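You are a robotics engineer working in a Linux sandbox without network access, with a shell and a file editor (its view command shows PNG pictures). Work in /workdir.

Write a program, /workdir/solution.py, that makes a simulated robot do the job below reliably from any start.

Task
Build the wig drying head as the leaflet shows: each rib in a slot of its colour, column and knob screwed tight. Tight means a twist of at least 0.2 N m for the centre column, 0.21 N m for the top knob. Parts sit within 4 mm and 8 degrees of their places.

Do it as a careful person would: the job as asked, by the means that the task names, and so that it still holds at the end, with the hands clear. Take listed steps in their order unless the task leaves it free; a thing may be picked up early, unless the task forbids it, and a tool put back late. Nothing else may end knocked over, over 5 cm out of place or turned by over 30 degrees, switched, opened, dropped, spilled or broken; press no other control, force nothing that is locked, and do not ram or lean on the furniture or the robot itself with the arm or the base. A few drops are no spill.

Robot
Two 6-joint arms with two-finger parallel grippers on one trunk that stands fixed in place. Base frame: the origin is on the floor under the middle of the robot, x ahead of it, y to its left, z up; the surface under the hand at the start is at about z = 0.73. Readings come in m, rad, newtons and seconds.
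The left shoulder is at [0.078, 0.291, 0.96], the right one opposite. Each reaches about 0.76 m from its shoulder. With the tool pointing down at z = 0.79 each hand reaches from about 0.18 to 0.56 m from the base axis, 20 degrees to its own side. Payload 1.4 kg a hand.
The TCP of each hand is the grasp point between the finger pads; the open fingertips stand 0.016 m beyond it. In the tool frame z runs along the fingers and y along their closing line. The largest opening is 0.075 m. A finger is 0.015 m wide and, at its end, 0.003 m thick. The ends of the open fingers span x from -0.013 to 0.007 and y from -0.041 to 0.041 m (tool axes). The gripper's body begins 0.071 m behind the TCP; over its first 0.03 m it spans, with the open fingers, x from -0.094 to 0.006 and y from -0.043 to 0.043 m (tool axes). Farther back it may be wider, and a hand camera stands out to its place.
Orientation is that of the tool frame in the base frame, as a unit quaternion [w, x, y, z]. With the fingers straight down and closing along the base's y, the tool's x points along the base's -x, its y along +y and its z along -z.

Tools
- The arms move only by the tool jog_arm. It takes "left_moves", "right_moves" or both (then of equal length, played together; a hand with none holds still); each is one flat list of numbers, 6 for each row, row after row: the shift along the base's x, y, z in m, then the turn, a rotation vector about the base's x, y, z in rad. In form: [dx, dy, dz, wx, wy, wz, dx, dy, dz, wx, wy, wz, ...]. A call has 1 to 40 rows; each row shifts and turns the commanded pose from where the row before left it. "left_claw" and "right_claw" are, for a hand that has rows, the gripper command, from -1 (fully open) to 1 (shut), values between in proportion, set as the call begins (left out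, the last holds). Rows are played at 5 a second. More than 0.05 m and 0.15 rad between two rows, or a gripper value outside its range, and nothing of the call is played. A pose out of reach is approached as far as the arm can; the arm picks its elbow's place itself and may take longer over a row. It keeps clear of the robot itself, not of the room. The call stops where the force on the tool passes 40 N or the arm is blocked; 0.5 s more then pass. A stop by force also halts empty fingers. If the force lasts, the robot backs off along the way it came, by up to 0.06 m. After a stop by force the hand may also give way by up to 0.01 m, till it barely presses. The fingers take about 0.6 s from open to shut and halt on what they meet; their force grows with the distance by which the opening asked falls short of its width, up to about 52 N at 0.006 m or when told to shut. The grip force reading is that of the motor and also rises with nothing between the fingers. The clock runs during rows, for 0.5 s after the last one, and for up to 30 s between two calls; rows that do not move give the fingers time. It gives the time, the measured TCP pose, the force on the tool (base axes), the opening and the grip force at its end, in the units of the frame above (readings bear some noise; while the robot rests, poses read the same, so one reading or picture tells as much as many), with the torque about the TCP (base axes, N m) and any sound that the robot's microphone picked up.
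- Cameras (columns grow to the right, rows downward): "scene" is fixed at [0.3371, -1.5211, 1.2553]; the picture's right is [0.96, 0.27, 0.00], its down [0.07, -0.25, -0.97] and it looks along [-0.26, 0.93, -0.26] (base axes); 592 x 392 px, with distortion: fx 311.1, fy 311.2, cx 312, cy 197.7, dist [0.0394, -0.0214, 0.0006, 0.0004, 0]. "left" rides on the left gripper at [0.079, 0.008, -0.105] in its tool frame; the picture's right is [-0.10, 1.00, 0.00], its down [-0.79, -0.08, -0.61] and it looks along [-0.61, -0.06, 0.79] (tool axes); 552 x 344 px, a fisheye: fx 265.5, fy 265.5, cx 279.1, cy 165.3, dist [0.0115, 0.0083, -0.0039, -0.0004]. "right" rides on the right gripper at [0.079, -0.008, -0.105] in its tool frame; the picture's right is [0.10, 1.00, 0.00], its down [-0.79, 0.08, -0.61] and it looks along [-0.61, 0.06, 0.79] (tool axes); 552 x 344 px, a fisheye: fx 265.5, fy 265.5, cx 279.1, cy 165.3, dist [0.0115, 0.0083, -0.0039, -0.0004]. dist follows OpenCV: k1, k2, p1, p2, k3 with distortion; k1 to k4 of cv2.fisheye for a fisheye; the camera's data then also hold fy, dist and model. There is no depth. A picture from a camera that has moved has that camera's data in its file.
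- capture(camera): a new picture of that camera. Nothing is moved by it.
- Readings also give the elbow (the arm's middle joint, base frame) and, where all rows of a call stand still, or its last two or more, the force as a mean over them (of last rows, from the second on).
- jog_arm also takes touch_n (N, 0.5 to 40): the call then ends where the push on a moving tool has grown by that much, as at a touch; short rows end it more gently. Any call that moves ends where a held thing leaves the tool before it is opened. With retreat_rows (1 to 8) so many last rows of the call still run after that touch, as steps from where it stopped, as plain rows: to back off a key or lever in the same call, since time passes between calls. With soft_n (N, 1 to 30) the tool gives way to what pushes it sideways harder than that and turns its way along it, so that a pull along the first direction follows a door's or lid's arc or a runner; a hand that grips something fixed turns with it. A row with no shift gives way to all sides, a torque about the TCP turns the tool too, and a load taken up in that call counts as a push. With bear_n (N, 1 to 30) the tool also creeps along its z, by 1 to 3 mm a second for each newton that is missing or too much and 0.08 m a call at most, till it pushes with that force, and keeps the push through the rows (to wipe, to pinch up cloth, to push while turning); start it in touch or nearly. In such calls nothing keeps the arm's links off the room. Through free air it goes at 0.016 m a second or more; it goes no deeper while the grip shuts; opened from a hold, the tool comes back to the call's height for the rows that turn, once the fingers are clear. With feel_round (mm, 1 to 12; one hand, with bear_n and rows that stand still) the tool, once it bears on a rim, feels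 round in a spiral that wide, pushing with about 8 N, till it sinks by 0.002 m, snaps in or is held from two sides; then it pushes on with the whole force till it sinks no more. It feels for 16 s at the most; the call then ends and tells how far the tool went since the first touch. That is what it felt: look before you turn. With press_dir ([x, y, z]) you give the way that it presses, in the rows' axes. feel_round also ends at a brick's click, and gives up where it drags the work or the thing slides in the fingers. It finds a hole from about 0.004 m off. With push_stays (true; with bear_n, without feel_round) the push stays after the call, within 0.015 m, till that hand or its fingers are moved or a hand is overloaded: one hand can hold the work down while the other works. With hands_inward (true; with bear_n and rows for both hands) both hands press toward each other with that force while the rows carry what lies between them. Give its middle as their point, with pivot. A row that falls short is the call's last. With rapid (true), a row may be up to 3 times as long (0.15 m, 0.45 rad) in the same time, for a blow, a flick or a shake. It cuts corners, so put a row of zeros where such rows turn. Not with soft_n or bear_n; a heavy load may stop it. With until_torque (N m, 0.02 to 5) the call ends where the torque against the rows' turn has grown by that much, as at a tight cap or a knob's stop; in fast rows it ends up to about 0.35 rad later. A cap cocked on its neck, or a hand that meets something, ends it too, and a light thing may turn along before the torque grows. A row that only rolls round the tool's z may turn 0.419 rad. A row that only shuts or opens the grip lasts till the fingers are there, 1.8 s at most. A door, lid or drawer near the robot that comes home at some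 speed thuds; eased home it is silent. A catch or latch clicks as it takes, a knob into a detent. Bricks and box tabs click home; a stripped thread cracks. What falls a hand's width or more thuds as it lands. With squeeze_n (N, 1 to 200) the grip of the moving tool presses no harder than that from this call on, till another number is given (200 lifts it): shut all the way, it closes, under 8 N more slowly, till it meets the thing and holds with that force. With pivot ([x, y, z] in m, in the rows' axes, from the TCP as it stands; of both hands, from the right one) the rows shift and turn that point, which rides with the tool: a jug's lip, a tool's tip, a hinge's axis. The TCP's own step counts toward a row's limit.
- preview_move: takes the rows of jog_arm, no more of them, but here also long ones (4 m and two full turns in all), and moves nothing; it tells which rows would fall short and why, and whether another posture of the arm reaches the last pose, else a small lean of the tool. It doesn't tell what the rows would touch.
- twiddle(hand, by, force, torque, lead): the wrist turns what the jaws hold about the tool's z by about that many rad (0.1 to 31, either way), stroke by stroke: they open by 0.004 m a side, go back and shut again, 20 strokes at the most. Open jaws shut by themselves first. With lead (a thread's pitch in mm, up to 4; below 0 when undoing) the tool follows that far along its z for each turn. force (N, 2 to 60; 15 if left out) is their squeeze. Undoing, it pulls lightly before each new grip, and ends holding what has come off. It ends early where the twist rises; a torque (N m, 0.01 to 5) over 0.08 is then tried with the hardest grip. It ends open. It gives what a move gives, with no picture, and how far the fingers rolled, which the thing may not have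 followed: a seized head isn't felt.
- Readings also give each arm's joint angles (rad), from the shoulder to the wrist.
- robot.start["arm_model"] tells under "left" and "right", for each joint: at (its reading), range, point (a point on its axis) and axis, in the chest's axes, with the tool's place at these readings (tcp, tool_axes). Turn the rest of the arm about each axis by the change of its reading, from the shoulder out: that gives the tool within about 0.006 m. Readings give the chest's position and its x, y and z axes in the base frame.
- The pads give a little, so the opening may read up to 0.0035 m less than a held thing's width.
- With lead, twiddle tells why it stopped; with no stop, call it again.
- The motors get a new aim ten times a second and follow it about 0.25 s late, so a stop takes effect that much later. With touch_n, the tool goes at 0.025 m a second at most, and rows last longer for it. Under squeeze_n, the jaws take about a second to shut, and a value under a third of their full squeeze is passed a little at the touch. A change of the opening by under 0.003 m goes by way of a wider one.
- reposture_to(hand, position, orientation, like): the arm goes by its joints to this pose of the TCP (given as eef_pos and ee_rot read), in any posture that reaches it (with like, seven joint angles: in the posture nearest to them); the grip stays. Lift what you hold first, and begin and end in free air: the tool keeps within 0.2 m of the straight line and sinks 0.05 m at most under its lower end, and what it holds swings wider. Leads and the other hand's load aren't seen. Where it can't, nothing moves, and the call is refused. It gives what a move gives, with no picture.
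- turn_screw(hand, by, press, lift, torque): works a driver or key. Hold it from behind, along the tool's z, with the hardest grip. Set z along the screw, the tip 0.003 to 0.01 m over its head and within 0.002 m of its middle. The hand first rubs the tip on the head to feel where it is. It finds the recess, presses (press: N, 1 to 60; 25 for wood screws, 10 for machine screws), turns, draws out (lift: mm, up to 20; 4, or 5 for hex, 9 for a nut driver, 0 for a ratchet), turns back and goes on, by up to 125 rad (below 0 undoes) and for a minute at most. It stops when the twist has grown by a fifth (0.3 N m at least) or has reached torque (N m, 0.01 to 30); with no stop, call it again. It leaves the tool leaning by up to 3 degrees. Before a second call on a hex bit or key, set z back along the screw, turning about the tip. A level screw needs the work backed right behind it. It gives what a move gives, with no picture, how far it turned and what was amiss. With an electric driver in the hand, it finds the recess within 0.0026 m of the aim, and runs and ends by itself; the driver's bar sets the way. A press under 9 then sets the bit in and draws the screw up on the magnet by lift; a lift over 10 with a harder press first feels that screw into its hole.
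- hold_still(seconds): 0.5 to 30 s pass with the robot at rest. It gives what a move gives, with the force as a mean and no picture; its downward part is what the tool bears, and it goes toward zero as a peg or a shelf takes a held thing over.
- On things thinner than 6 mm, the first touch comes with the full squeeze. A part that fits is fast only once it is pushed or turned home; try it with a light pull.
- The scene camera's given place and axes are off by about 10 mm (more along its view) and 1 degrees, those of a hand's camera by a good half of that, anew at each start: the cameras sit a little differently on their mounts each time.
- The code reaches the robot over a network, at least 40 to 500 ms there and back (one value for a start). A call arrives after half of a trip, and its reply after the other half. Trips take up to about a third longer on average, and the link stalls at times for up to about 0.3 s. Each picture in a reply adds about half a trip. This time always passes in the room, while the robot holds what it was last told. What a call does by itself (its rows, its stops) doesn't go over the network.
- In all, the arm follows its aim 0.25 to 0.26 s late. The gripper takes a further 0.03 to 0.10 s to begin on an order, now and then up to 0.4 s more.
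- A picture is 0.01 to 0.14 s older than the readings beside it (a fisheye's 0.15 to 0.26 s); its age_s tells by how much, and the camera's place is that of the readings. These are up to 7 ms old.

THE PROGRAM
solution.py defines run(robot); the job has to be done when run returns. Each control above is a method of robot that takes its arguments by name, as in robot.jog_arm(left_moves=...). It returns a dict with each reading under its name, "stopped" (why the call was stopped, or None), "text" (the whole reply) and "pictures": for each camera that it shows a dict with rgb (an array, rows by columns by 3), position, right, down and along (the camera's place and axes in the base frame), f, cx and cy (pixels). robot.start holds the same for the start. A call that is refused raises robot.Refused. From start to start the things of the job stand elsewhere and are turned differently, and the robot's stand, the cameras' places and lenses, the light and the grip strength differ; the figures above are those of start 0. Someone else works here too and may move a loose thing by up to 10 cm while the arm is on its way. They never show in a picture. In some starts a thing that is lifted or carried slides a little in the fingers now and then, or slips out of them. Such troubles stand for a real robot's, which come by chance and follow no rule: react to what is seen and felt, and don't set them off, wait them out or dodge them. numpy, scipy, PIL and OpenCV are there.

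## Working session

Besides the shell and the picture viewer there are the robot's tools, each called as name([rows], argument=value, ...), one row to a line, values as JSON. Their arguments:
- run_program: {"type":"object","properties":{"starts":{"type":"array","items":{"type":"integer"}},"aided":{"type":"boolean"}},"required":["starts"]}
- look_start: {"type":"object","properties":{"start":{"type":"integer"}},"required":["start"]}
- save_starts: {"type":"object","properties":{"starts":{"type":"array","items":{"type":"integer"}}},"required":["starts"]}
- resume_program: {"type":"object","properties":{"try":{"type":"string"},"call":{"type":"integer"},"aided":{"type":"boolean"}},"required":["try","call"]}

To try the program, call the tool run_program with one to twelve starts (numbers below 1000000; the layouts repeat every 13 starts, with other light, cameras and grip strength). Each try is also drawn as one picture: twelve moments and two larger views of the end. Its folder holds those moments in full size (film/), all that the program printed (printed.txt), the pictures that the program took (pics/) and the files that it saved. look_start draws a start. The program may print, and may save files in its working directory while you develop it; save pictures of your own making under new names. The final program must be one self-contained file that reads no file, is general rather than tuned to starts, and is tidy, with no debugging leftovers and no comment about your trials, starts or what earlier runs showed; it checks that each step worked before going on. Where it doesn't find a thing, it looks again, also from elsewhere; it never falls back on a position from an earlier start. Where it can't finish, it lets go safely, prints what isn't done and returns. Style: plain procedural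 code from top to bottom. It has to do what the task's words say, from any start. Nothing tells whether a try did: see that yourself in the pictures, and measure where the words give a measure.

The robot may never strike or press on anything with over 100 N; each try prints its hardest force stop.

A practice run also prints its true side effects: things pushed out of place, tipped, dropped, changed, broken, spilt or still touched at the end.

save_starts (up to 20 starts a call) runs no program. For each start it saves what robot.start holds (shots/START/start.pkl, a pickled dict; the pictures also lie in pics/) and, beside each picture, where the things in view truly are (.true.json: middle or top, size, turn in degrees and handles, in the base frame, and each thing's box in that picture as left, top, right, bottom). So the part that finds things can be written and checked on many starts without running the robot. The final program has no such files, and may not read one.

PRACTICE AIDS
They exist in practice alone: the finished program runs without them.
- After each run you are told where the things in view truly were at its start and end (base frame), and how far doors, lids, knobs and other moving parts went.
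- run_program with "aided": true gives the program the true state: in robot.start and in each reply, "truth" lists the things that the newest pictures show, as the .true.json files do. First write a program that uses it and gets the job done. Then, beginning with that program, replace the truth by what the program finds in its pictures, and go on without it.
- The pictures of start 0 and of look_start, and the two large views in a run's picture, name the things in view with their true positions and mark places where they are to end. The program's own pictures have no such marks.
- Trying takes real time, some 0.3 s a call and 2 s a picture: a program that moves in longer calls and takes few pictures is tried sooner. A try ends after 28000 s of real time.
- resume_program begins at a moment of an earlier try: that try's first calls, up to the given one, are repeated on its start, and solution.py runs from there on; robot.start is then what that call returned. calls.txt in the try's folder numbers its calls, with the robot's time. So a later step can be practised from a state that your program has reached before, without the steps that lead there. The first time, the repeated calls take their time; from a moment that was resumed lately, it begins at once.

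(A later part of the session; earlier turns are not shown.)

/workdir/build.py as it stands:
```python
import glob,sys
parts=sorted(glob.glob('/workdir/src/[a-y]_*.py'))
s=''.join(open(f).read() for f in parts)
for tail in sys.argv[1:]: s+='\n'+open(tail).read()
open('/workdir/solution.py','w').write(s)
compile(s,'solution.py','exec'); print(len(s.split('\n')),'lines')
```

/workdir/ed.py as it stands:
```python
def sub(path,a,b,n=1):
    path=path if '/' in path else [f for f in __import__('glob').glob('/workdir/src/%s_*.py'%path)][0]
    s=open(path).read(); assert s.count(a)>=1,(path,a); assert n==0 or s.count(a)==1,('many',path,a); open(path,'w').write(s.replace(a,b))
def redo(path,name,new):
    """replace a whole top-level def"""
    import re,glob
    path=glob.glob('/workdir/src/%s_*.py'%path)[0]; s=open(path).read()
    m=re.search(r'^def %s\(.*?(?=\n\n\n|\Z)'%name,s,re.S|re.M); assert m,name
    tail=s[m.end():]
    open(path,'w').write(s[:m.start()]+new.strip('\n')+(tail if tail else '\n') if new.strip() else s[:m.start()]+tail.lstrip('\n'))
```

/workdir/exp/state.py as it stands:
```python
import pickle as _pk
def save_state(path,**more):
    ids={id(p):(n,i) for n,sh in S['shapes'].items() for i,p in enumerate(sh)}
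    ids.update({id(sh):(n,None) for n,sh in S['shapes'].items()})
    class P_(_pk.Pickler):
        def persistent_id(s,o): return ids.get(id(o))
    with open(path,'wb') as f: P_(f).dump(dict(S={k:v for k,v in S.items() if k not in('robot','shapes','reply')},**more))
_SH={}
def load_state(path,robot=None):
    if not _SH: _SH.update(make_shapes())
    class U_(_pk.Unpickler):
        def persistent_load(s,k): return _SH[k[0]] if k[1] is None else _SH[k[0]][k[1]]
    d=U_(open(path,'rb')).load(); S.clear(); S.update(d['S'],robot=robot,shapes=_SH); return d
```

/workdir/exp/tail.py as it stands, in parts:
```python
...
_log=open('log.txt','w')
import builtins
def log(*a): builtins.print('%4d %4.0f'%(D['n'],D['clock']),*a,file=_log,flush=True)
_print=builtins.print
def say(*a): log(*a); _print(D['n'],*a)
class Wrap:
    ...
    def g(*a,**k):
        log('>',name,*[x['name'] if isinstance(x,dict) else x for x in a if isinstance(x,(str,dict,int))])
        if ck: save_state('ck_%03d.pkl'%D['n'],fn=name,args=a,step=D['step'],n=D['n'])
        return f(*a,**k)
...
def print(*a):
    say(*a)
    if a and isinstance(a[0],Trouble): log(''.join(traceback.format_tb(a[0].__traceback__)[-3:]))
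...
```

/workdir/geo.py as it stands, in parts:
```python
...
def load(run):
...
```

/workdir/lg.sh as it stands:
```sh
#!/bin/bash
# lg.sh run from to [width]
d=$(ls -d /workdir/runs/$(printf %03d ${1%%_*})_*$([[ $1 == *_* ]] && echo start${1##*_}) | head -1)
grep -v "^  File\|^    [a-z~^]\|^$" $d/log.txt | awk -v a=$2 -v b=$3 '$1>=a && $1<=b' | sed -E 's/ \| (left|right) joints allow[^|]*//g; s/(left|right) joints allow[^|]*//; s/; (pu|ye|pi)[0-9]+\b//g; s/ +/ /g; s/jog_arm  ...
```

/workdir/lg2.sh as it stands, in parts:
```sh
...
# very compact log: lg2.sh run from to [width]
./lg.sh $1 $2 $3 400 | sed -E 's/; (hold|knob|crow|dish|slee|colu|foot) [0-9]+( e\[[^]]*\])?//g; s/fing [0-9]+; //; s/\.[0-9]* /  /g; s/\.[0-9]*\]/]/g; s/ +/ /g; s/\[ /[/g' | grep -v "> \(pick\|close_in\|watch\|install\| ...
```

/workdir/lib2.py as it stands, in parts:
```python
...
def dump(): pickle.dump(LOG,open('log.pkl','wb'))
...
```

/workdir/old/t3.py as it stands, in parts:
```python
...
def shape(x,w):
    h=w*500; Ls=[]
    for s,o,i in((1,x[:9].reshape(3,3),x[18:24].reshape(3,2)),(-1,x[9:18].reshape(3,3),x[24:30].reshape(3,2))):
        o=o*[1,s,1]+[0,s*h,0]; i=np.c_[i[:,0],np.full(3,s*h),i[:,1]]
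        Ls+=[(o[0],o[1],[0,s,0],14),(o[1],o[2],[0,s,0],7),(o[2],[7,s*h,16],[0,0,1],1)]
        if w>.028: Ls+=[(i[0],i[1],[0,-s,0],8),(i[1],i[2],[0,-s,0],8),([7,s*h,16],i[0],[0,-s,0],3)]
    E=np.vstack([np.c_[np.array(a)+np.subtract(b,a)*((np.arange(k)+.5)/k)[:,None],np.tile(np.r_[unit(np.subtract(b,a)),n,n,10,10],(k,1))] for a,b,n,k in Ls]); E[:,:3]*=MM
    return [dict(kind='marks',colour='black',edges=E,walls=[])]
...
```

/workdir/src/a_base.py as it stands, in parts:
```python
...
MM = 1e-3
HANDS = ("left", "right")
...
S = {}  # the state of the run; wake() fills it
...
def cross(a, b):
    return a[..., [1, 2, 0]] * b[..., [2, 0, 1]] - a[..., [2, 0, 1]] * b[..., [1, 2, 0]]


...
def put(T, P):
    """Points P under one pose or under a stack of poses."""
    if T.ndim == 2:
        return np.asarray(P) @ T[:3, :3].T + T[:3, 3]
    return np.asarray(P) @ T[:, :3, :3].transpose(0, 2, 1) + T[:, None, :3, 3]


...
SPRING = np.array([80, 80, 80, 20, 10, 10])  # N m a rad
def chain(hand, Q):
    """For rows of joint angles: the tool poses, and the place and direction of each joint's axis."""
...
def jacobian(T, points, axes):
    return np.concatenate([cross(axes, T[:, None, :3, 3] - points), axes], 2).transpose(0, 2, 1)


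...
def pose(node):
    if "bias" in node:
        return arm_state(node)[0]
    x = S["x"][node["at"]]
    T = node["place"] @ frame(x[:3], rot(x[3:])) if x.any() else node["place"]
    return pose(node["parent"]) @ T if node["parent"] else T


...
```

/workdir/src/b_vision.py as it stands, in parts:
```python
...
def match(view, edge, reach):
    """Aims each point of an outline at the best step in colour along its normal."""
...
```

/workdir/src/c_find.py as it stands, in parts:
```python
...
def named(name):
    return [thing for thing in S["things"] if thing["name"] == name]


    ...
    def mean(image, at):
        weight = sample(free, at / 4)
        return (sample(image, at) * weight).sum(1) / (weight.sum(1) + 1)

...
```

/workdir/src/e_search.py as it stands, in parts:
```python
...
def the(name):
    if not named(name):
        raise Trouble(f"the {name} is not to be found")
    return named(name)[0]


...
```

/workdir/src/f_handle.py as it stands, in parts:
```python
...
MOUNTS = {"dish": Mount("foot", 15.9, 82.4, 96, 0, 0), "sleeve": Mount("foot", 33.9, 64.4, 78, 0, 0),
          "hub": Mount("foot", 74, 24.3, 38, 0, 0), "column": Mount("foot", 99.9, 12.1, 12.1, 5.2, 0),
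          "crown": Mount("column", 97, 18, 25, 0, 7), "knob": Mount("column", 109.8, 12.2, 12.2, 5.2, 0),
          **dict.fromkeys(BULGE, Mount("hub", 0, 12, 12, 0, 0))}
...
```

```bash
cd /workdir; python3 - <<'E'
from ed import *
sub('./exp/tail.py',"def log(*a): print('%4d","import builtins\ndef log(*a): builtins.print('%4d")
sub('./exp/tail.py',"_print=print\n","_print=builtins.print\n")
E
python3 build.py exp/tail.py; rm -rf runs/030_*
cat > smoke.py <<'E'
"""runs solution.py's tail offline: kinematic robot, pictures replayed from a run"""
import sys,os,pickle,glob,runpy,numpy as np
os.makedirs('/tmp/smoke',exist_ok=True); os.chdir('/tmp/smoke')
G=runpy.run_path('/workdir/solution.py'); g=G['run'].__globals__
pics=[pickle.load(open(f,'rb')) for f in sorted(glob.glob('/workdir/runs/028_start9/pic_*.pkl'))[:6]]
class R:
    class Refused(Exception): pass
    start=pickle.load(open('/workdir/shots/9/start.pkl','rb')); n=0
    def capture(s,camera):
        if not pics: raise RuntimeError('smoke test over')
        p,t=pics.pop(0); return {'pictures':{camera:p},'truth':t}
    def jog_arm(s,**k):
        r={'stopped':None,'text':'','clock':1}
        for h in g['HANDS']:
            a=g['S']['arm'][h]; q=a['goal']; T=g['chain'](h,q[None])[0][0]; x,y,z,w=g['Rotation'].from_matrix(T[:3,:3]).as_quat()
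            r.update({h+'_joint angles':np.insert(q,2,0),h+'_eef_pos':T[:3,3],h+'_ee_rot':[w,x,y,z],h+'_opening':.075,h+'_ft_force':[0,0,0],h+'_torque':[0,0,0],h+'_finger_force':0})
        return r
G['run'](R()); print(open('log.txt').read()[:1500])
E
python3 smoke.py 2>&1 | cut -c1-170 | head -30
```

```text
2108 lines
14 ~~~~~~^^^^^
  File "/workdir/smoke.py", line 10, in capture
    if not pics: raise RuntimeError('smoke test over')
                 ^^^^^^^^^^^^^^^^^^^^^^^^^^^^^^^^^^^^^
RuntimeError: smoke test over

   1    1     jog_arm l 3 [ 260.  190. 1020.] F [0 0 0] op 75.0   
   2    1 look l fing 81 | missing hub holder column crown knob
   3    1     jog_arm l 7 [ 268.9  440.9 1018.3] F [0 0 0] op 75.0   
   4    1 look l fing 79; foot 98 e[-1 -8 -0]; dish 100 e[-2 -5 -0]; hold 72 e[ 0 -5 -0]; slee 72 e[ 1 -4 -0]; pu9; ye8; pi9; pu9 | missing hub holder column crown
   5    1     jog_arm r 9 [ 370. -150. 1020.] F [0 0 0] op 75.0   
   6    1 look r fing 91; foot 95 e[ 1 -4 -0]; dish 78 e[-1 -3 -0]; hold 85 e[-1 -3 -0]; slee 50 e[ 0 -3 -0]; pu8; ye8; pi8; pu8; knob 99 e[-1 -3 -0] | missing holder
   7    1     jog_arm r 5 [ 460.6 -294.1  999.7] F [0 0 0] op 75.0   
   8    1 look r fing 95; foot 82 e[ 0 -3 -0]; hub 78 e[-1 -3 -0]; colu 95 e[-2 -3 -0]; crow 92 e[-2 -4  0]
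   8    1 > look_at left
   9    1     jog_arm l 12 [248.5 345.1 931.4] F [0 0 0] op 75.0   
  10    1 > lose foot
  10    1 > lose dish
  10    1 > lose holder
  10    1 > lose knob
  10    1 look l fing 75; slee 38 e[-21   4   0]; foot 15 e[-5 -1  0]; dish 0 e[-8 -1  0]; hold 5 e[-61  81   0]; pu0; ye0; pi0; pu0; knob 0 e[-8 -0  0]; hold 3 | missing
  10    1 > look_at right
  11    1     jog_arm r 7 [ 566.4 -305.   973.5] F [0 0 0] op 75.0   
  12    1 > lose crown
  12    1 > lose holder
  12    1 look r fing 11; slee 0 e[-21   4   0]; pu0; ye0; pi0; pu0; hub 0 e[-4 -0  0]; crow 6 e[-4  1  1]; hold 0; hold 1 | missing foot dish knob crown holder
  12    1 > look_at left
  13    1     jog_arm l 1
```

run_program(starts=[100,101,102,103,104,105,106,107], aided=true)

```text
start 100: the program ran to its end; ended at 1637 s after 691 calls; force stops 0; side effects: dh rib is still touched; picture: runs/031_start100/film.png
truly, at the start (base frame, m): iron foot middle [0.47, 0.065, 0.786], turned -55.0 degrees; drip dish middle [0.254, 0.158, 0.739], turned -55.0 degrees; neck sleeve middle [0.252, 0.342, 0.75], turned -27.0 degrees; slotted hub middle [0.481, -0.171, 0.743], turned -55.0 degrees; narrow rib middle [0.35, 0.315, 0.8], turned 3.0 degrees; medium rib middle [0.351, 0.406, 0.8], turned 3.0 degrees; wide rib middle [0.358, 0.361, 0.8], turned 3.0 degrees; medium rib middle [0.357, 0.271, 0.8], turned 3.0 degrees; narrow rib middle [0.664, -0.11, 0.8], turned 58.0 degrees; medium rib middle [0.629, -0.082, 0.8], turned 58.0 degrees; wide rib middle [0.746, -0.149, 0.8], turned 58.0 degrees; medium rib middle [0.705, -0.129, 0.8], turned 58.0 degrees; crown ring middle [0.726, -0.301, 0.736], turned -61.0 degrees; centre column middle [0.523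, -0.32, 0.791], turned -47.0 degrees; top knob middle [0.193, 0.327, 0.739], turned -45.0 degrees; rib holder middle [0.357, 0.338, 0.739], turned -87.0 degrees
truly, at the end (base frame, m): iron foot middle [0.317, 0.042, 0.786], turned -70.0 degrees; drip dish middle [0.316, 0.042, 0.755], turned -158.0 degrees; neck sleeve middle [0.316, 0.043, 0.784], turned -94.0 degrees; slotted hub middle [0.317, 0.042, 0.817], turned -72.0 degrees; narrow rib middle [0.35, 0.315, 0.8], turned 3.0 degrees; medium rib middle [0.293, -0.003, 0.868], turned -117.0 degrees; wide rib middle [0.365, 0.056, 0.887], turned 18.0 degrees; medium rib middle [0.357, 0.271, 0.8], turned 3.0 degrees; narrow rib middle [0.298, 0.084, 0.868], turned 108.0 degrees; medium rib middle [0.34, 0.087, 0.868], turned 63.0 degrees; wide rib middle [0.264, 0.024, 0.868], turned -162.0 degrees; medium rib middle [0.269, 0.061, 0.868], turned 153.0 degrees; crown ring middle [0.726, -0.301, 0.736], turned -61.0 degrees; centre column middle [0.317, 0.042, 0.891], turned -7.0 degrees; top knob middle [0.193, 0.327, 0.739], turned -45.0 degrees; rib holder middle [0.357, 0.338, 0.739], turned -87.0 degrees
157 the left hand was stopped: out of reach
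167 the left hand was stopped: out of reach
177 the left hand was stopped: out of reach
187 the left hand was stopped: out of reach
197 the left hand was stopped: out of reach
205 the column is tight: 0.34 N m
443 the pink does not go in
487 the pink does not go in
530 the pink does not go in
571 the pink does not go in
611 the pink does not go in
651 the pink does not go in
691 the pink does not go in
691 00, in run
    persist(STEPS[k])
    ~~~~~~~^^^^^^^^^^
  File "solution.py", line 1996, in persist
    raise Trouble(f"giving up at the step '{step}'")
<run_path>.Trouble: giving up at the step 'rib'

start 101: the program ran to its end; ended at 1815 s after 840 calls; force stops 0; side effects: dh knob is still touched; picture: runs/031_start101/film.png
truly, at the start (base frame, m): iron foot middle [0.453, 0.036, 0.786], turned -83.0 degrees; drip dish middle [0.252, 0.173, 0.739], turned -58.0 degrees; neck sleeve middle [0.25, 0.314, 0.75], turned -83.0 degrees; slotted hub middle [0.481, -0.171, 0.743], turned -55.0 degrees; narrow rib middle [0.401, 0.302, 0.8], turned 30.0 degrees; medium rib middle [0.36, 0.383, 0.8], turned 30.0 degrees; wide rib middle [0.387, 0.346, 0.8], turned 30.0 degrees; medium rib middle [0.428, 0.266, 0.8], turned 30.0 degrees; narrow rib middle [0.664, -0.126, 0.8], turned 2.0 degrees; medium rib middle [0.668, -0.081, 0.8], turned 2.0 degrees; wide rib middle [0.676, -0.216, 0.8], turned 2.0 degrees; medium rib middle [0.67, -0.171, 0.8], turned 2.0 degrees; crown ring middle [0.67, -0.338, 0.736], turned -34.0 degrees; centre column middle [0.511, -0.334, 0.791], turned -36.0 degrees; top knob middle [0.248, 0.416, 0.739], turned -53.0 degrees; rib holder middle [0.397, 0.326, 0.739], turned -60.0 degrees
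truly, at the end (base frame, m): iron foot middle [0.323, 0.032, 0.786], turned -74.0 degrees; drip dish middle [0.322, 0.034, 0.755], turned 63.0 degrees; slotted hub middle [0.323, 0.032, 0.817], turned -73.0 degrees; narrow rib middle [0.332, -0.013, 0.868], turned -73.0 degrees; medium rib middle [0.368, 0.009, 0.868], turned -27.0 degrees; wide rib middle [0.268, 0.02, 0.868], turned -163.0 degrees; medium rib middle [0.295, -0.011, 0.868], turned -118.0 degrees; narrow rib middle [0.305, 0.074, 0.868], turned 107.0 degrees; medium rib middle [0.278, 0.056, 0.868], turned 153.0 degrees; wide rib middle [0.375, 0.054, 0.868], turned 17.0 degrees; medium rib middle [0.342, 0.08, 0.868], turned 62.0 degrees; crown ring middle [0.324, 0.033, 0.935], turned 13.0 degrees; centre column middle [0.323, 0.032, 0.891], turned -11.0 degrees; top knob middle [0.323, 0.032, 0.958], turned 47.0 degrees; rib holder middle [0.397, 0.326, 0.739], turned -60.0 degrees
64 the sleeve is not where it was
173 the column is tight: 0.40 N m
412 the yellow does not go in
473 the yellow does not go in
619 the purple does not go in
681 the purple does not go in
840 the knob does not go in
840 no way to take the knob to its place
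840 no way to take the knob to its place
840 no way to take the knob to its place
840 no way to take the knob to its place
840 no way to take the knob to its place
840 no way to take the knob to its place
840 0, in run
    persist(STEPS[k])
    ~~~~~~~^^^^^^^^^^
  File "solution.py", line 1996, in persist
    raise Trouble(f"giving up at the step '{step}'")
<run_path>.Trouble: giving up at the step 'knob'

start 102: the program ran to its end; ended at 1841 s after 817 calls; force stops 0; side effects: dh rib is still touched; picture: runs/031_start102/film.png
truly, at the start (base frame, m): iron foot middle [0.474, 0.071, 0.786], turned -71.0 degrees; drip dish middle [0.254, 0.158, 0.739], turned -55.0 degrees; neck sleeve middle [0.28, 0.295, 0.75], turned -69.0 degrees; slotted hub middle [0.477, -0.155, 0.743], turned -66.0 degrees; narrow rib middle [0.393, 0.334, 0.8], turned 9.0 degrees; medium rib middle [0.383, 0.424, 0.8], turned 9.0 degrees; wide rib middle [0.396, 0.38, 0.8], turned 9.0 degrees; medium rib middle [0.405, 0.29, 0.8], turned 9.0 degrees; narrow rib middle [0.662, -0.151, 0.8], turned 57.0 degrees; medium rib middle [0.627, -0.122, 0.8], turned 57.0 degrees; wide rib middle [0.743, -0.191, 0.8], turned 57.0 degrees; medium rib middle [0.703, -0.171, 0.8], turned 57.0 degrees; crown ring middle [0.601, -0.309, 0.736], turned -63.0 degrees; centre column middle [0.52, -0.34, 0.791], turned -22.0 degrees; top knob middle [0.259, 0.396, 0.739], turned -69.0 degrees; rib holder middle [0.397, 0.358, 0.739], turned -81.0 degrees
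truly, at the end (base frame, m): iron foot middle [0.313, 0.048, 0.786], turned -67.0 degrees; drip dish middle [0.312, 0.05, 0.755], turned -19.0 degrees; slotted hub middle [0.313, 0.048, 0.817], turned -67.0 degrees; narrow rib middle [0.393, 0.334, 0.8], turned 9.0 degrees; medium rib middle [0.29, 0.003, 0.868], turned -112.0 degrees; wide rib middle [0.395, 0.38, 0.8], turned 9.0 degrees; medium rib middle [0.356, 0.036, 0.89], turned -22.0 degrees; narrow rib middle [0.295, 0.09, 0.868], turned 113.0 degrees; medium rib middle [0.332, 0.096, 0.868], turned 68.0 degrees; wide rib middle [0.262, 0.026, 0.868], turned -157.0 degrees; medium rib middle [0.266, 0.067, 0.868], turned 159.0 degrees; crown ring middle [0.601, -0.309, 0.736], turned -63.0 degrees; centre column middle [0.313, 0.048, 0.891], turned 24.0 degrees; rib holder middle [0.397, 0.358, 0.739], turned -81.0 degrees; leaflet middle [0.727, 0.191, 0.863], turned -61.0 degrees; rib holder middle [0.685, -0.157, 0.739], turned -33.0 degrees
160 the column is tight: 0.39 N m
383 the purple does not go in
424 the purple does not go in
465 the purple does not go in
506 the purple does not go in
572 the purple does not go in
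613 the purple does not go in
655 the purple does not go in
695 the purple does not go in
736 the purple does not go in
776 the purple does not go in
817 the purple does not go in
817 00, in run
    persist(STEPS[k])
    ~~~~~~~^^^^^^^^^^
  File "solution.py", line 1996, in persist
    raise Trouble(f"giving up at the step '{step}'")
<run_path>.Trouble: giving up at the step 'rib'

start 103: the program ran to its end; ended at 1475 s after 685 calls; force stops 0; side effects: none; picture: runs/031_start103/film.png
truly, at the start (base frame, m): iron foot middle [0.471, 0.046, 0.786], turned -61.0 degrees; drip dish middle [0.254, 0.166, 0.739], turned -84.0 degrees; neck sleeve middle [0.203, 0.28, 0.75], turned -56.0 degrees; slotted hub middle [0.481, -0.171, 0.743], turned -55.0 degrees; narrow rib middle [0.366, 0.315, 0.8], turned 46.0 degrees; medium rib middle [0.305, 0.381, 0.8], turned 46.0 degrees; wide rib middle [0.341, 0.354, 0.8], turned 46.0 degrees; medium rib middle [0.402, 0.287, 0.8], turned 46.0 degrees; narrow rib middle [0.641, -0.111, 0.8], turned 19.0 degrees; medium rib middle [0.631, -0.067, 0.8], turned 19.0 degrees; wide rib middle [0.68, -0.193, 0.8], turned 19.0 degrees; medium rib middle [0.661, -0.152, 0.8], turned 19.0 degrees; crown ring middle [0.702, -0.321, 0.736], turned -90.0 degrees; centre column middle [0.514, -0.342, 0.791], turned -39.0 degrees; top knob middle [0.215, 0.45, 0.739], turned -21.0 degrees; rib holder middle [0.356, 0.336, 0.739], turned -44.0 degrees
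truly, at the end (base frame, m): iron foot middle [0.315, 0.04, 0.786], turned -73.0 degrees; drip dish middle [0.314, 0.041, 0.755], turned 24.0 degrees; slotted hub middle [0.315, 0.04, 0.817], turned -76.0 degrees; narrow rib middle [0.326, -0.004, 0.868], turned -75.0 degrees; medium rib middle [0.289, -0.004, 0.868], turned -121.0 degrees; wide rib middle [0.369, 0.054, 0.868], turned 15.0 degrees; medium rib middle [0.359, 0.015, 0.868], turned -31.0 degrees; narrow rib middle [0.303, 0.084, 0.868], turned 105.0 degrees; medium rib middle [0.34, 0.084, 0.868], turned 60.0 degrees; wide rib middle [0.261, 0.026, 0.868], turned -165.0 degrees; medium rib middle [0.271, 0.065, 0.868], turned 149.0 degrees; crown ring middle [0.315, 0.039, 0.935], turned -22.0 degrees; centre column middle [0.315, 0.04, 0.891], turned -8.0 degrees; top knob middle [0.315, 0.04, 0.95], turned -27.0 degrees; rib holder middle [0.356, 0.336, 0.739], turned -44.0 degrees
197 the column is tight: 0.49 N m
526 out of the left arm's reach
548 the knob does not go in
619 the knob is tight: 0.31 N m
621 the left hand was stopped: out of reach
630 the left hand was stopped: stopped in row 17 (left hand): the held thing left the tool; the commanded pose is now the measured one
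639 the fingers have missed the knob
650 the fingers have missed the knob
659 the left hand was stopped: stopped in row 17 (left hand): the held thing left the tool; the commanded pose is now the measured one
668 the left hand was stopped: stopped in row 19 (left hand): the held thing left the tool; the commanded pose is now the measured one
680 the knob is tight: 0.40 N m
685 ALL DONE clock 1475

start 104: the program ran to its end; ended at 1553 s after 691 calls; force stops 0; side effects: dh rib is still touched; picture: runs/031_start104/film.png
truly, at the start (base frame, m): iron foot middle [0.476, 0.07, 0.786], turned -19.0 degrees; drip dish middle [0.254, 0.158, 0.739], turned -55.0 degrees; neck sleeve middle [0.234, 0.305, 0.75], turned -81.0 degrees; slotted hub middle [0.471, -0.155, 0.743], turned -39.0 degrees; narrow rib middle [0.359, 0.293, 0.8], turned 20.0 degrees; medium rib middle [0.332, 0.379, 0.8], turned 20.0 degrees; wide rib middle [0.352, 0.339, 0.8], turned 20.0 degrees; medium rib middle [0.379, 0.252, 0.8], turned 20.0 degrees; narrow rib middle [0.721, -0.094, 0.8], turned 43.0 degrees; medium rib middle [0.693, -0.058, 0.8], turned 43.0 degrees; wide rib middle [0.789, -0.153, 0.8], turned 43.0 degrees; medium rib middle [0.755, -0.124, 0.8], turned 43.0 degrees; crown ring middle [0.66, -0.273, 0.736], turned -22.0 degrees; centre column middle [0.519, -0.297, 0.791], turned -68.0 degrees; top knob middle [0.177, 0.419, 0.739], turned -21.0 degrees; rib holder middle [0.358, 0.317, 0.739], turned -70.0 degrees
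truly, at the end (base frame, m): iron foot middle [0.32, 0.031, 0.786], turned -31.0 degrees; drip dish middle [0.32, 0.032, 0.755], turned 49.0 degrees; neck sleeve middle [0.32, 0.031, 0.784], turned 20.0 degrees; slotted hub middle [0.32, 0.031, 0.817], turned -32.0 degrees; narrow rib middle [0.359, 0.293, 0.8], turned 20.0 degrees; medium rib middle [0.332, 0.379, 0.8], turned 20.0 degrees; wide rib middle [0.352, 0.339, 0.8], turned 20.0 degrees; medium rib middle [0.379, 0.252, 0.8], turned 20.0 degrees; narrow rib middle [0.72, -0.094, 0.8], turned 42.0 degrees; medium rib middle [0.693, -0.058, 0.8], turned 42.0 degrees; wide rib middle [0.277, -0.026, 0.887], turned -122.0 degrees; medium rib middle [0.753, -0.124, 0.8], turned 42.0 degrees; crown ring middle [0.66, -0.273, 0.736], turned -22.0 degrees; centre column middle [0.32, 0.031, 0.891], turned -50.0 degrees; top knob middle [0.177, 0.419, 0.739], turned -21.0 degrees; rib holder middle [0.358, 0.317, 0.739], turned -70.0 degrees
164 the left hand was stopped: out of reach
174 the left hand was stopped: out of reach
184 the left hand was stopped: out of reach
194 the left hand was stopped: out of reach
202 the column is tight: 0.36 N m
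294 the pink does not go in
363 the pink does not go in
430 the pink does not go in
495 the pink does not go in
558 the pink does not go in
624 the pink does not go in
691 the pink does not go in
691 00, in run
    persist(STEPS[k])
    ~~~~~~~^^^^^^^^^^
  File "solution.py", line 1996, in persist
    raise Trouble(f"giving up at the step '{step}'")
<run_path>.Trouble: giving up at the step 'rib'

start 105: the program ran to its end; ended at 1456 s after 643 calls; force stops 0; side effects: dh rib is still touched; picture: runs/031_start105/film.png
truly, at the start (base frame, m): iron foot middle [0.47, 0.065, 0.786], turned -55.0 degrees; drip dish middle [0.254, 0.158, 0.739], turned -55.0 degrees; neck sleeve middle [0.222, 0.279, 0.75], turned -91.0 degrees; slotted hub middle [0.474, -0.155, 0.743], turned -52.0 degrees; narrow rib middle [0.405, 0.355, 0.8], turned 15.0 degrees; medium rib middle [0.387, 0.443, 0.8], turned 15.0 degrees; wide rib middle [0.404, 0.401, 0.8], turned 15.0 degrees; medium rib middle [0.422, 0.313, 0.8], turned 15.0 degrees; narrow rib middle [0.674, -0.104, 0.8], turned 36.0 degrees; medium rib middle [0.651, -0.064, 0.8], turned 36.0 degrees; wide rib middle [0.735, -0.17, 0.8], turned 36.0 degrees; medium rib middle [0.705, -0.137, 0.8], turned 36.0 degrees; crown ring middle [0.675, -0.329, 0.736], turned -25.0 degrees; centre column middle [0.533, -0.342, 0.791], turned -38.0 degrees; top knob middle [0.219, 0.353, 0.739], turned -38.0 degrees; rib holder middle [0.407, 0.379, 0.739], turned -75.0 degrees
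truly, at the end (base frame, m): iron foot middle [0.327, 0.033, 0.786], turned -70.0 degrees; drip dish middle [0.326, 0.034, 0.755], turned -158.0 degrees; slotted hub middle [0.327, 0.033, 0.817], turned -70.0 degrees; narrow rib middle [0.405, 0.355, 0.8], turned 15.0 degrees; medium rib middle [0.369, 0.013, 0.885], turned -25.0 degrees; wide rib middle [0.404, 0.401, 0.8], turned 15.0 degrees; medium rib middle [0.305, -0.013, 0.868], turned -115.0 degrees; narrow rib middle [0.312, 0.076, 0.868], turned 110.0 degrees; medium rib middle [0.349, 0.079, 0.868], turned 65.0 degrees; wide rib middle [0.275, 0.014, 0.868], turned -161.0 degrees; medium rib middle [0.281, 0.055, 0.868], turned 154.0 degrees; crown ring middle [0.675, -0.329, 0.736], turned -25.0 degrees; centre column middle [0.327, 0.033, 0.891], turned -8.0 degrees; top knob middle [0.219, 0.353, 0.739], turned -38.0 degrees; rib holder middle [0.693, -0.117, 0.739], turned -54.0 degrees; leaflet middle [0.716, 0.235, 0.863], turned -55.0 degrees
146 the column is tight: 0.38 N m
386 the purple does not go in
428 the purple does not go in
471 the purple does not go in
511 the purple does not go in
554 the purple does not go in
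602 the purple does not go in
643 the purple does not go in
643 00, in run
    persist(STEPS[k])
    ~~~~~~~^^^^^^^^^^
  File "solution.py", line 1996, in persist
    raise Trouble(f"giving up at the step '{step}'")
<run_path>.Trouble: giving up at the step 'rib'

start 106: the program ran to its end; ended at 1787 s after 790 calls; force stops 0; side effects: none; picture: runs/031_start106/film.png
truly, at the start (base frame, m): iron foot middle [0.483, 0.034, 0.786], turned -93.0 degrees; drip dish middle [0.254, 0.158, 0.739], turned -55.0 degrees; neck sleeve middle [0.2, 0.288, 0.75], turned -57.0 degrees; slotted hub middle [0.473, -0.158, 0.743], turned -56.0 degrees; narrow rib middle [0.365, 0.289, 0.8], turned 27.0 degrees; medium rib middle [0.329, 0.372, 0.8], turned 27.0 degrees; wide rib middle [0.353, 0.334, 0.8], turned 27.0 degrees; medium rib middle [0.389, 0.251, 0.8], turned 27.0 degrees; narrow rib middle [0.653, -0.11, 0.8], turned 42.0 degrees; medium rib middle [0.626, -0.073, 0.8], turned 42.0 degrees; wide rib middle [0.721, -0.17, 0.8], turned 42.0 degrees; medium rib middle [0.687, -0.14, 0.8], turned 42.0 degrees; crown ring middle [0.714, -0.309, 0.736], turned -24.0 degrees; centre column middle [0.542, -0.311, 0.791], turned -22.0 degrees; top knob middle [0.273, 0.465, 0.739], turned -85.0 degrees; rib holder middle [0.362, 0.313, 0.739], turned -63.0 degrees
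truly, at the end (base frame, m): iron foot middle [0.326, 0.035, 0.786], turned -73.0 degrees; drip dish middle [0.325, 0.036, 0.755], turned 75.0 degrees; slotted hub middle [0.325, 0.035, 0.817], turned -72.0 degrees; narrow rib middle [0.339, -0.009, 0.868], turned -72.0 degrees; medium rib middle [0.37, 0.012, 0.868], turned -27.0 degrees; wide rib middle [0.378, 0.052, 0.868], turned 18.0 degrees; medium rib middle [0.302, -0.01, 0.868], turned -117.0 degrees; narrow rib middle [0.312, 0.079, 0.868], turned 108.0 degrees; medium rib middle [0.349, 0.08, 0.868], turned 63.0 degrees; wide rib middle [0.272, 0.018, 0.868], turned -162.0 degrees; medium rib middle [0.28, 0.058, 0.868], turned 153.0 degrees; crown ring middle [0.324, 0.036, 0.935], turned -174.0 degrees; centre column middle [0.326, 0.035, 0.891], turned 1.0 degrees; top knob middle [0.326, 0.035, 0.95], turned 63.0 degrees; rib holder middle [0.362, 0.313, 0.739], turned -63.0 degrees
29 the left hand was stopped: out of reach
84 the sleeve is not where it was
200 the column is tight: 0.40 N m
307 the purple does not go in
546 the pink does not go in
594 the pink does not go in
639 the pink does not go in
787 the knob is tight: 0.32 N m
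790 
    if time.time()-D['w0']>CFG.get('REAL',1e9): raise RuntimeError('dev time is up')
                                                ^^^^^^^^^^^^^^^^^^^^^^^^^^^^^^^^^^^^
RuntimeError: dev time is up

start 107: the program ran to its end; ended at 1196 s after 562 calls; force stops 0; side effects: dh knob is still touched; picture: runs/031_start107/film.png
truly, at the start (base frame, m): iron foot middle [0.47, 0.065, 0.786], turned -55.0 degrees; drip dish middle [0.254, 0.158, 0.739], turned -55.0 degrees; neck sleeve middle [0.279, 0.298, 0.75], turned -91.0 degrees; slotted hub middle [0.497, -0.158, 0.743], turned -67.0 degrees; narrow rib middle [0.395, 0.33, 0.8], turned 5.0 degrees; medium rib middle [0.391, 0.421, 0.8], turned 5.0 degrees; wide rib middle [0.4, 0.376, 0.8], turned 5.0 degrees; medium rib middle [0.404, 0.286, 0.8], turned 5.0 degrees; narrow rib middle [0.693, -0.122, 0.8], turned 47.0 degrees; medium rib middle [0.663, -0.088, 0.8], turned 47.0 degrees; wide rib middle [0.766, -0.176, 0.8], turned 47.0 degrees; medium rib middle [0.73, -0.149, 0.8], turned 47.0 degrees; crown ring middle [0.603, -0.322, 0.736], turned -51.0 degrees; centre column middle [0.507, -0.323, 0.791], turned -80.0 degrees; top knob middle [0.257, 0.357, 0.739], turned -33.0 degrees; rib holder middle [0.401, 0.354, 0.739], turned -85.0 degrees
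truly, at the end (base frame, m): iron foot middle [0.322, 0.036, 0.786], turned -67.0 degrees; drip dish middle [0.321, 0.036, 0.755], turned 127.0 degrees; neck sleeve middle [0.322, 0.036, 0.784], turned -2.0 degrees; slotted hub middle [0.322, 0.036, 0.817], turned -69.0 degrees; narrow rib middle [0.339, -0.007, 0.868], turned -69.0 degrees; medium rib middle [0.369, 0.015, 0.868], turned -24.0 degrees; wide rib middle [0.375, 0.056, 0.868], turned 21.0 degrees; medium rib middle [0.301, -0.011, 0.868], turned -115.0 degrees; narrow rib middle [0.311, 0.08, 0.868], turned 111.0 degrees; medium rib middle [0.343, 0.083, 0.868], turned 66.0 degrees; wide rib middle [0.27, 0.016, 0.868], turned -159.0 degrees; medium rib middle [0.276, 0.056, 0.868], turned 155.0 degrees; crown ring middle [0.323, 0.037, 0.935], turned -12.0 degrees; centre column middle [0.322, 0.036, 0.891], turned -34.0 degrees; top knob middle [0.324, 0.041, 0.968], turned -151.0 degrees; rib holder middle [0.401, 0.354, 0.739], turned -85.0 degrees
53 the left hand was stopped: stopped in row 12 (left hand): the held thing left the tool; the commanded pose is now the measured one
56 the foot is not where it was
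68 the foot is not where it was
80 the foot is not where it was
200 the column is tight: 0.37 N m
372 the purple is not where it was
497 the knob is not where it was
562 the knob does not go in
562 no way to take the knob to its place
562 no way to take the knob to its place
562 no way to take the knob to its place
562 no way to take the knob to its place
562 no way to take the knob to its place
562 0, in run
    persist(STEPS[k])
    ~~~~~~~^^^^^^^^^^
  File "solution.py", line 1996, in persist
    raise Trouble(f"giving up at the step '{step}'")
<run_path>.Trouble: giving up at the step 'knob'
```

```bash
cd /workdir; cat > ins.py <<'E'
"""ins.py run: one line per thread_in: outcome of each attempt"""
import sys,glob,re
for d in sorted(glob.glob('/workdir/runs/%03d_*'%int(sys.argv[1]))):
    L=[l for l in open(d+'/log.txt') if re.match(r' *\d+ +\d+ ',l)]
    out=[];cur=None
    split=any(' want ' in l for l in L)
    for l in L:
        w=l.split()
        if w[2:4]==['>','thread_in']: cur=[w[0],w[4][0]+':'+w[5][:4],0,False]; out.append(cur)
        elif cur and w[2:4]==['>','push_home']: cur[2]+=1
        elif cur and w[2:4]==['>','check_seat']: cur[3]=True
    print(d[-3:],'S' if split else '-',' '.join('%s%s'%(c[1],('' if c[2]==1 else '(%d@%s)'%(c[2],c[0])) if c[3] else '[X@%s]'%c[0]) for c in out))
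E
python3 ins.py 31; grep -h "done" runs/031_start103/log.txt | awk '{printf "%s:%s/%s/%s ", $5,$(NF-4),$(NF-2),$NF}'
```

```text
100 - l:dish l:slee r:hub(2@90) r:colu l:pink l:purp l:yell l:purp(3@338) l:purp(2@376) l:pink[X@406] l:pink[X@448] l:pink[X@492] l:pink[X@535] l:pink[X@575] l:pink[X@615] l:pink[X@655]
101 S l:dish l:slee r:hub r:colu(2@134) l:purp l:yell l:purp(2@269) r:pink l:purp l:yell[X@358] l:yell[X@417] l:yell(2@477) l:pink(3@514) l:purp[X@565] l:purp[X@624] l:purp(3@686) r:crow l:knob[X@760]
102 - l:dish l:slee r:hub r:colu(2@119) l:pink(2@190) l:purp l:yell(2@267) l:purp(2@310) l:purp[X@342] l:purp[X@388] l:purp[X@429] l:purp[X@470] l:purp l:purp[X@536] l:purp[X@577] l:purp[X@618] l:purp[X@659] l:purp[X@700] l:purp[X@740] l:purp[X@781]
103 S l:dish l:slee r:hub r:colu(5@139) l:pink l:purp(2@258) l:yell l:purp l:purp l:yell l:pink l:purp r:crow l:knob[X@496] l:knob(3@553)
104 S l:dish l:slee r:hub r:colu(2@125) l:pink[X@231] l:pink[X@299] l:pink[X@368] l:pink[X@435] l:pink[X@499] l:pink[X@562] l:pink[X@629]
105 - l:dish l:slee r:hub r:colu l:pink l:purp(2@211) l:yell l:purp(2@285) l:purp(2@318) l:purp[X@350] l:purp[X@390] l:purp[X@433] l:purp[X@475] l:purp[X@516] l:purp[X@559] l:purp[X@607]
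106 - l:dish l:slee r:hub(2@127) r:colu(2@161) l:pink l:purp[X@263] l:purp(4@312) l:yell l:purp(4@401) l:purp l:yell(2@468) l:pink[X@500] l:pink[X@550] l:pink[X@598] l:pink(4@643) l:purp r:crow l:knob(2@736)
107 - l:dish l:slee r:hub r:colu l:pink l:purp(4@266) l:yell l:purp l:purp l:pink l:purp l:yell r:crow l:knob[X@514]
dish:112/45/197 foot:134/49/229 sleeve:175/60/306 hub:228/76/392 column:317/94/536 screw:405/100/646 rib:476/122/774 rib:559/146/919 rib:620/162/1025 rib:677/179/1125 rib:728/193/1245 rib:786/214/1360 rib:834/230/1448 rib:891/250/1555 crown:939/264/1640 knob:1132/325/1984 screw:1470/383/2462 
```

```bash
cd /workdir; ./lg.sh 31_104 226 262 400 | sed -E 's/; (hold|knob|crow|dish|slee|colu|foot) [0-9]+( e\[[^]]*\])?//g; s/fing [0-9]+; //; s/\[ /[/g' | cut -c1-110
```

```text
 226 543 r 1 [484.1 26.7 1042.5] F [2.4 1.3 -0.6] op 20.3 
 227 544 r 2 [465.7 0.2 1038.3] F [3.2 3.3 -0.7] op 20.3 
 227 544 > mount left pink
 228 549 l 14 [361.7 95.8 903. ] F [0.7 0. 0.6] op 4.4 
 228 549 > watch right pink hub
 229 557 r 23 [258.9 61.1 937. ] F [2. 4.8 0.6] op 74.9 
 230 557 look r hub 80 e[-2 -1 2]; pink 97 e[-0 -1 2]
 231 557 look l hub 85 e[-1 -1 2]; pink 83 e[-1 -1 2]
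 231 557 > thread_in left pink
 232 563 l 3 [358.7 99.1 893. ] F [4. -1.3 0.2] op 4.4 
 233 563 look r hub 77 e[-1 -1 2]; pink 94 e[0 -1 1]
 234 563 look l hub 87 e[-1 -1 2]; pink 84 e[-1 -1 1]
 235 566 l 3 [359.4 101.8 892.6] F [-2.8 -0.4 0. ] op 4.4 
 235 566 want [-3. -3.5 19. ] is [-7.8 -1. 19.2] lean 7.7
 236 569 l 7 [359.4 102.8 885.1] F [-3.4 0.3 3.5] op 4.4 
 236 569 want [-3. -3.5 12. ] is [-6.7 -0.7 11.6] lean 7.7
 237 570 l 5 [356.8 104.6 884.3] F [4. -1.1 1.8] op 4.4 
 237 570 want [-3. 2. 11.] is [-6.3 1.8 10.6] lean 8.0
 238 575 l 20 [362. 97. 886.8] F [3.6 0.9 4.7] op 4.4 
 238 575 want [0. 0. 5.] is [-5. 0.5 10.4] lean 0.9
 238 575 > push_home left pink
 238 575 standing [-5. 0.5 10.4] lean 0.9
 239 577 l 2 [362. 97.2 885.7] F [1.4 1.2 8.5] op 4.4 
 239 577 standing [-5.3 0.6 9.4] lean 1.1
 240 583 l 26 [361. 95. 885.3] F [4.3 1.7 8.3] op 4.4 
 240 583 standing [-8.5 -0.2 9.5] lean 1.9
 240 583 > lift_out left pink
 241 584 l 1 [358.6 92.5 887.1] F [3.2 2.7 0.7] op 4.4 
 241 584 standing [-13.1 0.6 11.9] lean 2.9
 242 585 l 2 [358.4 92.7 891.5] F [1.3 3.7 0.4] op 4.4 
 243 586 l 3 [364.7 96.1 892.8] F [-6.2 0.6 0.5] op 4.4 
 244 586 look r hub 82 e[-1 -0 2]; pink 93 e[-1 -1 2]
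 245 586 look l hub 84 e[-1 -0 2]; pink 83 e[-1 -1 2]
 246 590 l 3 [365.4 97.6 892.4] F [-4.5 0.3 0. ] op 4.4 
 246 590 want [-3. 3.5 19. ] is [-7.3 4.9 19.2] lean 8.1
 247 593 l 7 [364.2 98. 885.4] F [-1.8 -0.7 4.3] op 4.4 
 247 593 want [-3. 3.5 12. ] is [-7.7 5.9 12.2] lean 8.1
 248 594 l 4 [366.3 96.3 885.2] F [-3.7 0.6 1.8] op 4.4 
 248 594 want [-3. -2. 11.] is [-8.4 4.5 12.5] lean 9.2
 249 599 l 19 [357.9 96.3 886.5] F [3.8 1. 5.3] op 4.4 
 249 599 want [0. 0. 5.] is [-8.1 3.6 10.7] lean 1.7
 249 599 > push_home left pink
 249 599 standing [-8.1 3.6 10.7] lean 1.7
 250 600 l 2 [357.7 97.2 885.7] F [4.8 1.9 11. ] op 4.4 
 250 600 standing [-8.1 3.6 10.2] lean 2.1
 250 600 > lift_out left pink
 251 601 l 1 [355.8 94.6 887.3] F [0.3 1.5 0. ] op 4.4 
 251 601 standing [-12. 4.1 12.1] lean 2.7
 252 602 l 2 [355.5 94.7 892.2] F [1.7 1.4 0. ] op 4.4 
 253 604 l 3 [361.1 99. 891.6] F [2.6 -1.1 0. ] op 4.4 
 254 604 look r hub 78 e[-1 -0 2]; pink 97 e[-1 -0 2]
 255 604 look l hub 86 e[-1 -0 2]; pink 87 e[-1 -2 2]
 256 608 l 3 [362.2 99.8 892.7] F [-3.3 0. 0.2] op 4.4 
 256 608 want [-3.1 -4.6 19. ] is [-7.7 -3. 19. ] lean 7.6
 257 610 l 7 [361.8 101. 885.2] F [-2.7 0.3 3.3] op 4.4 
 257 610 want [-3.1 -4.6 12. ] is [-6.8 -2.1 11.5] lean 7.7
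 258 612 l 5 [358.9 102.6 885.1] F [3.8 -1. 3.3] op 4.4 
 258 612 want [-3.1 0.9 11. ] is [-6.8 0.3 11.4] lean 8.1
 259 616 l 20 [362.7 94.8 886.4] F [3. 1.1 5.7] op 4.4 
 259 616 want [-0.1 -1.1 5. ] is [-6.6 0.5 10.1] lean 1.1
 259 616 > push_home left pink
 259 616 standing [-6.6 0.5 10.1] lean 1.1
 260 618 l 3 [360.6 95.7 886.2] F [2.8 1.7 6.6] op 4.4 
 260 618 standing [-6.8 0.5 9.8] lean 1.0
 261 624 l 26 [359.8 95.2 885.2] F [3.8 1.3 7.9] op 4.4 
 261 624 standing [-8.6 0.6 9.2] lean 1.8
 261 624 > lift_out left pink
 262 625 l 1 [358.7 93.1 887. ] F [2.3 1.1 0.3] op 4.4 
 262 625 standing [-11.7 0.4 11.4] lean 2.4
```

```bash
cd /workdir; cat > g1.py <<'E'
exec(open('dev.py').read())
data={}
for d in sorted(glob.glob('runs/031_*')):
    stops=[int(l.split()[0])for l in open(d+'/log.txt') if 'jog_arm' in l and ('out of reach' in l or 'stopped' in l)]
    stoph=[l.split()[3] for l in open(d+'/log.txt') if 'jog_arm' in l and ('out of reach' in l or 'stopped' in l)]
    last={}
    for f in sorted(glob.glob(d+'/look_*.pkl')):
        n=int(f[-7:-4]); load_state(f)
        for h in HANDS:
            a=S['arm'][h]
            if h in last and np.abs(last[h]-a['aim']).max()<1e-9: continue
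            last[h]=a['aim']
            T,p,ax=chain(h,a['q'][None]); held=S['held'][h]
            free=held is None or standing_free(held) if False else True
            if held is not None and the('foot') if named('foot') else False:
                b=named(MOUNTS[held['name']].base) if held['name'] in MOUNTS else []
                if b and held['name'] in MOUNTS and pose(held)[2,3]-pose(b[0])[2,3]<(MOUNTS[held['name']].seat+MOUNTS[held['name']].touch)*MM: continue
            data.setdefault((d[-3:],h),[]).append(dict(n=n,q=a['q'],aim=a['aim'],goal=a['goal'],lead=a['lead'],trim=a['trim'],T=T[0],p=p[0],ax=ax[0],J=jacobian(T,p,ax)[0],held=held and held['name'],ep=sum(s<n and hh==h[0] for s,hh in zip(stops,stoph))))
pickle.dump(data,open('/tmp/g1.pkl','wb'))
E
python3 g1.py; cat > g2.py <<'E'
exec(open('dev.py').read())
np.set_printoptions(precision=1)
data=pickle.load(open('/tmp/g1.pkl','rb'))
def feats(r,kind):
    F=[]
    if 'c' in kind: F.append(np.eye(6))
    if 's' in kind: F.append(np.diag(r['lead']))
    if 'x' in kind: F.append(np.linalg.inv(r['J']))
    if 'g' in kind:
        for k,P in ((2,r['p'][2]),(3,r['p'][3]),(6,r['T'][:3,3]),(6,put(r['T'],[0,0,-.1])),(6,put(r['T'],[.1,0,-.1]))):
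            t=cross(r['ax'],P-r['p'])[:,2]/SPRING; t[k:]=0; F.append(t[:,None])
    if 'G' in kind:
        t=cross(r['ax'],put(r['T'],[0,0,-.1])-r['p'])[:,2]/SPRING; F.append(np.diag(t)[:,1:])
    return np.hstack(F)
for key,R in data.items():
    ep=np.bincount([r['ep'] for r in R]).argmax(); R=[r for r in R if r['ep']==ep and r['lead'].any()]
    y=np.array([r['aim']-r['q']-r['lead'] for r in R]); now=np.array([r['J'][:3]@(r['goal']-r['q']) for r in R])
    out=[]
    for kind in ('c','cs','sx','sg','sgx','csgGx'):
        A=np.array([feats(r,kind) for r in R]); w=np.linalg.lstsq(A.reshape(-1,A.shape[2]),y.ravel(),rcond=None)[0]; e=y-A@w
        out.append('%s %.1f'%(kind,1e3*np.sqrt(np.mean([(r['J'][:3]@x)**2 for r,x in zip(R,e)]))))
        if kind=='sg': W=w; E_=e
    print(key[0],key[1][0],len(R),'now %.1f'%(1e3*np.sqrt((now**2).mean())),*out,'slack',W[:6]+1,'g',W[6:],'res',E_.std(0)*1e3)
E
python3 g2.py
```

```text
100 l 83 now 3.1 c 2.1 cs 2.0 sx 1.7 sg 3.3 sgx 1.7 csgGx 1.3 slack [2.4 1.1 0.6 0.5 1.3 1.5] g [-3.1 -1.5 -0.1  2.1 -0.8] res [ 8.  10.9 15.8  9.7  5.3  7.5]
100 r 41 now 2.3 c 1.9 cs 1.5 sx 1.5 sg 1.6 sgx 1.5 csgGx 1.4 slack [0.5 1.  0.7 0.8 1.  0.9] g [-3.2  2.4  1.3 -3.   0.7] res [3.1 7.1 8.2 7.6 3.7 4.6]
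101 l 104 now 1.8 c 1.4 cs 1.5 sx 1.4 sg 1.7 sgx 1.4 csgGx 1.3 slack [0.9 1.  1.1 1.2 1.  0.7] g [-6.4  5.   2.7 -7.   1.4] res [3.4 7.2 9.  6.9 4.6 5.4]
101 r 50 now 1.9 c 1.7 cs 1.4 sx 1.5 sg 1.5 sgx 1.6 csgGx 1.5 slack [0.6 1.  0.7 0.9 1.2 1.1] g [ 1.   0.2  0.5 -0.8  0.3] res [3.3 5.9 7.5 9.5 4.2 5.4]
102 l 99 now 4.1 c 2.0 cs 2.2 sx 2.4 sg 3.7 sgx 2.1 csgGx 1.9 slack [0.7 1.4 1.9 0.2 1.3 0.9] g [-18.5   0.8  -2.    4.4   0.4] res [ 4.9 14.3 12.8 12.2  6.1  6.4]
102 r 47 now 1.6 c 1.6 cs 1.4 sx 1.5 sg 1.4 sgx 1.4 csgGx 1.4 slack [0.9 1.  0.8 1.1 0.9 0.9] g [ 0.4 -0.7 -0.1  0.7 -0.2] res [2.2 5.4 5.7 7.4 2.9 4.4]
103 l 85 now 1.5 c 1.4 cs 1.2 sx 1.1 sg 1.5 sgx 1.2 csgGx 1.2 slack [1.1 0.9 0.7 0.8 1.2 0.8] g [ 4.9 -6.2 -2.5  9.5 -2.3] res [2.7 4.7 8.2 6.7 3.5 3.6]
103 r 53 now 1.7 c 1.5 cs 1.5 sx 1.4 sg 1.6 sgx 1.4 csgGx 1.4 slack [0.7 0.9 1.  1.  1.  0.7] g [-0.2 -1.  -0.6  2.2 -0.5] res [2.7 4.7 4.9 4.9 3.7 3.5]
104 l 55 now 4.7 c 1.9 cs 1.8 sx 1.5 sg 4.8 sgx 1.6 csgGx 1.3 slack [4.2 0.8 1.  0.6 1.  2.9] g [-27.9  -1.5  -5.1  16.4  -3.1] res [11.8 14.2 15.1  7.5  5.3 10.9]
104 r 29 now 2.5 c 2.3 cs 1.9 sx 1.8 sg 2.0 sgx 2.0 csgGx 1.9 slack [0.4 1.  0.7 0.6 1.  0.9] g [-3.9  0.3 -0.3  1.4 -0. ] res [3.7 7.7 8.5 9.1 3.6 7. ]
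105 l 101 now 2.5 c 1.9 cs 2.5 sx 1.9 sg 3.5 sgx 1.9 csgGx 1.9 slack [0.8 1.4 2.1 1.7 1.  1. ] g [-17.4   9.    2.8  -8.8   2.3] res [ 2.5 13.1 16.6 10.2  3.8  4.5]
105 r 41 now 1.8 c 1.6 cs 1.3 sx 1.4 sg 1.2 sgx 1.3 csgGx 1.2 slack [0.7 1.1 0.7 1.  1.  0.9] g [ 0.7  0.6  0.6 -1.6  0.6] res [1.8 4.4 6.  6.3 4.3 5.2]
106 l 113 now 2.2 c 1.8 cs 1.6 sx 1.4 sg 2.6 sgx 1.5 csgGx 1.6 slack [1.2 0.9 0.6 0.8 1.  1. ] g [-10.6   9.    3.8 -13.    3.6] res [ 4.  11.  13.2 11.7  4.3  6.3]
106 r 59 now 2.0 c 1.7 cs 1.3 sx 1.4 sg 1.3 sgx 1.3 csgGx 1.3 slack [0.7 0.9 0.7 0.7 0.9 0.6] g [-1.6  2.   1.1 -3.   0.9] res [2.3 4.7 4.9 5.9 3.4 4.3]
107 l 86 now 1.4 c 1.3 cs 1.1 sx 1.2 sg 1.2 sgx 1.1 csgGx 1.1 slack [0.8 1.  0.9 0.8 1.  0.8] g [ 2.2 -1.1 -0.3  1.6 -0.5] res [3.5 5.4 6.2 4.8 3.4 4.5]
107 r 50 now 2.1 c 2.1 cs 1.9 sx 1.7 sg 2.3 sgx 1.8 csgGx 1.9 slack [0.5 1.2 0.9 1.  1.  1. ] g [ 2.5 -4.8 -1.8  7.7 -2.3] res [ 4.3  8.3 11.1 12.4  5.1  8.6]
```

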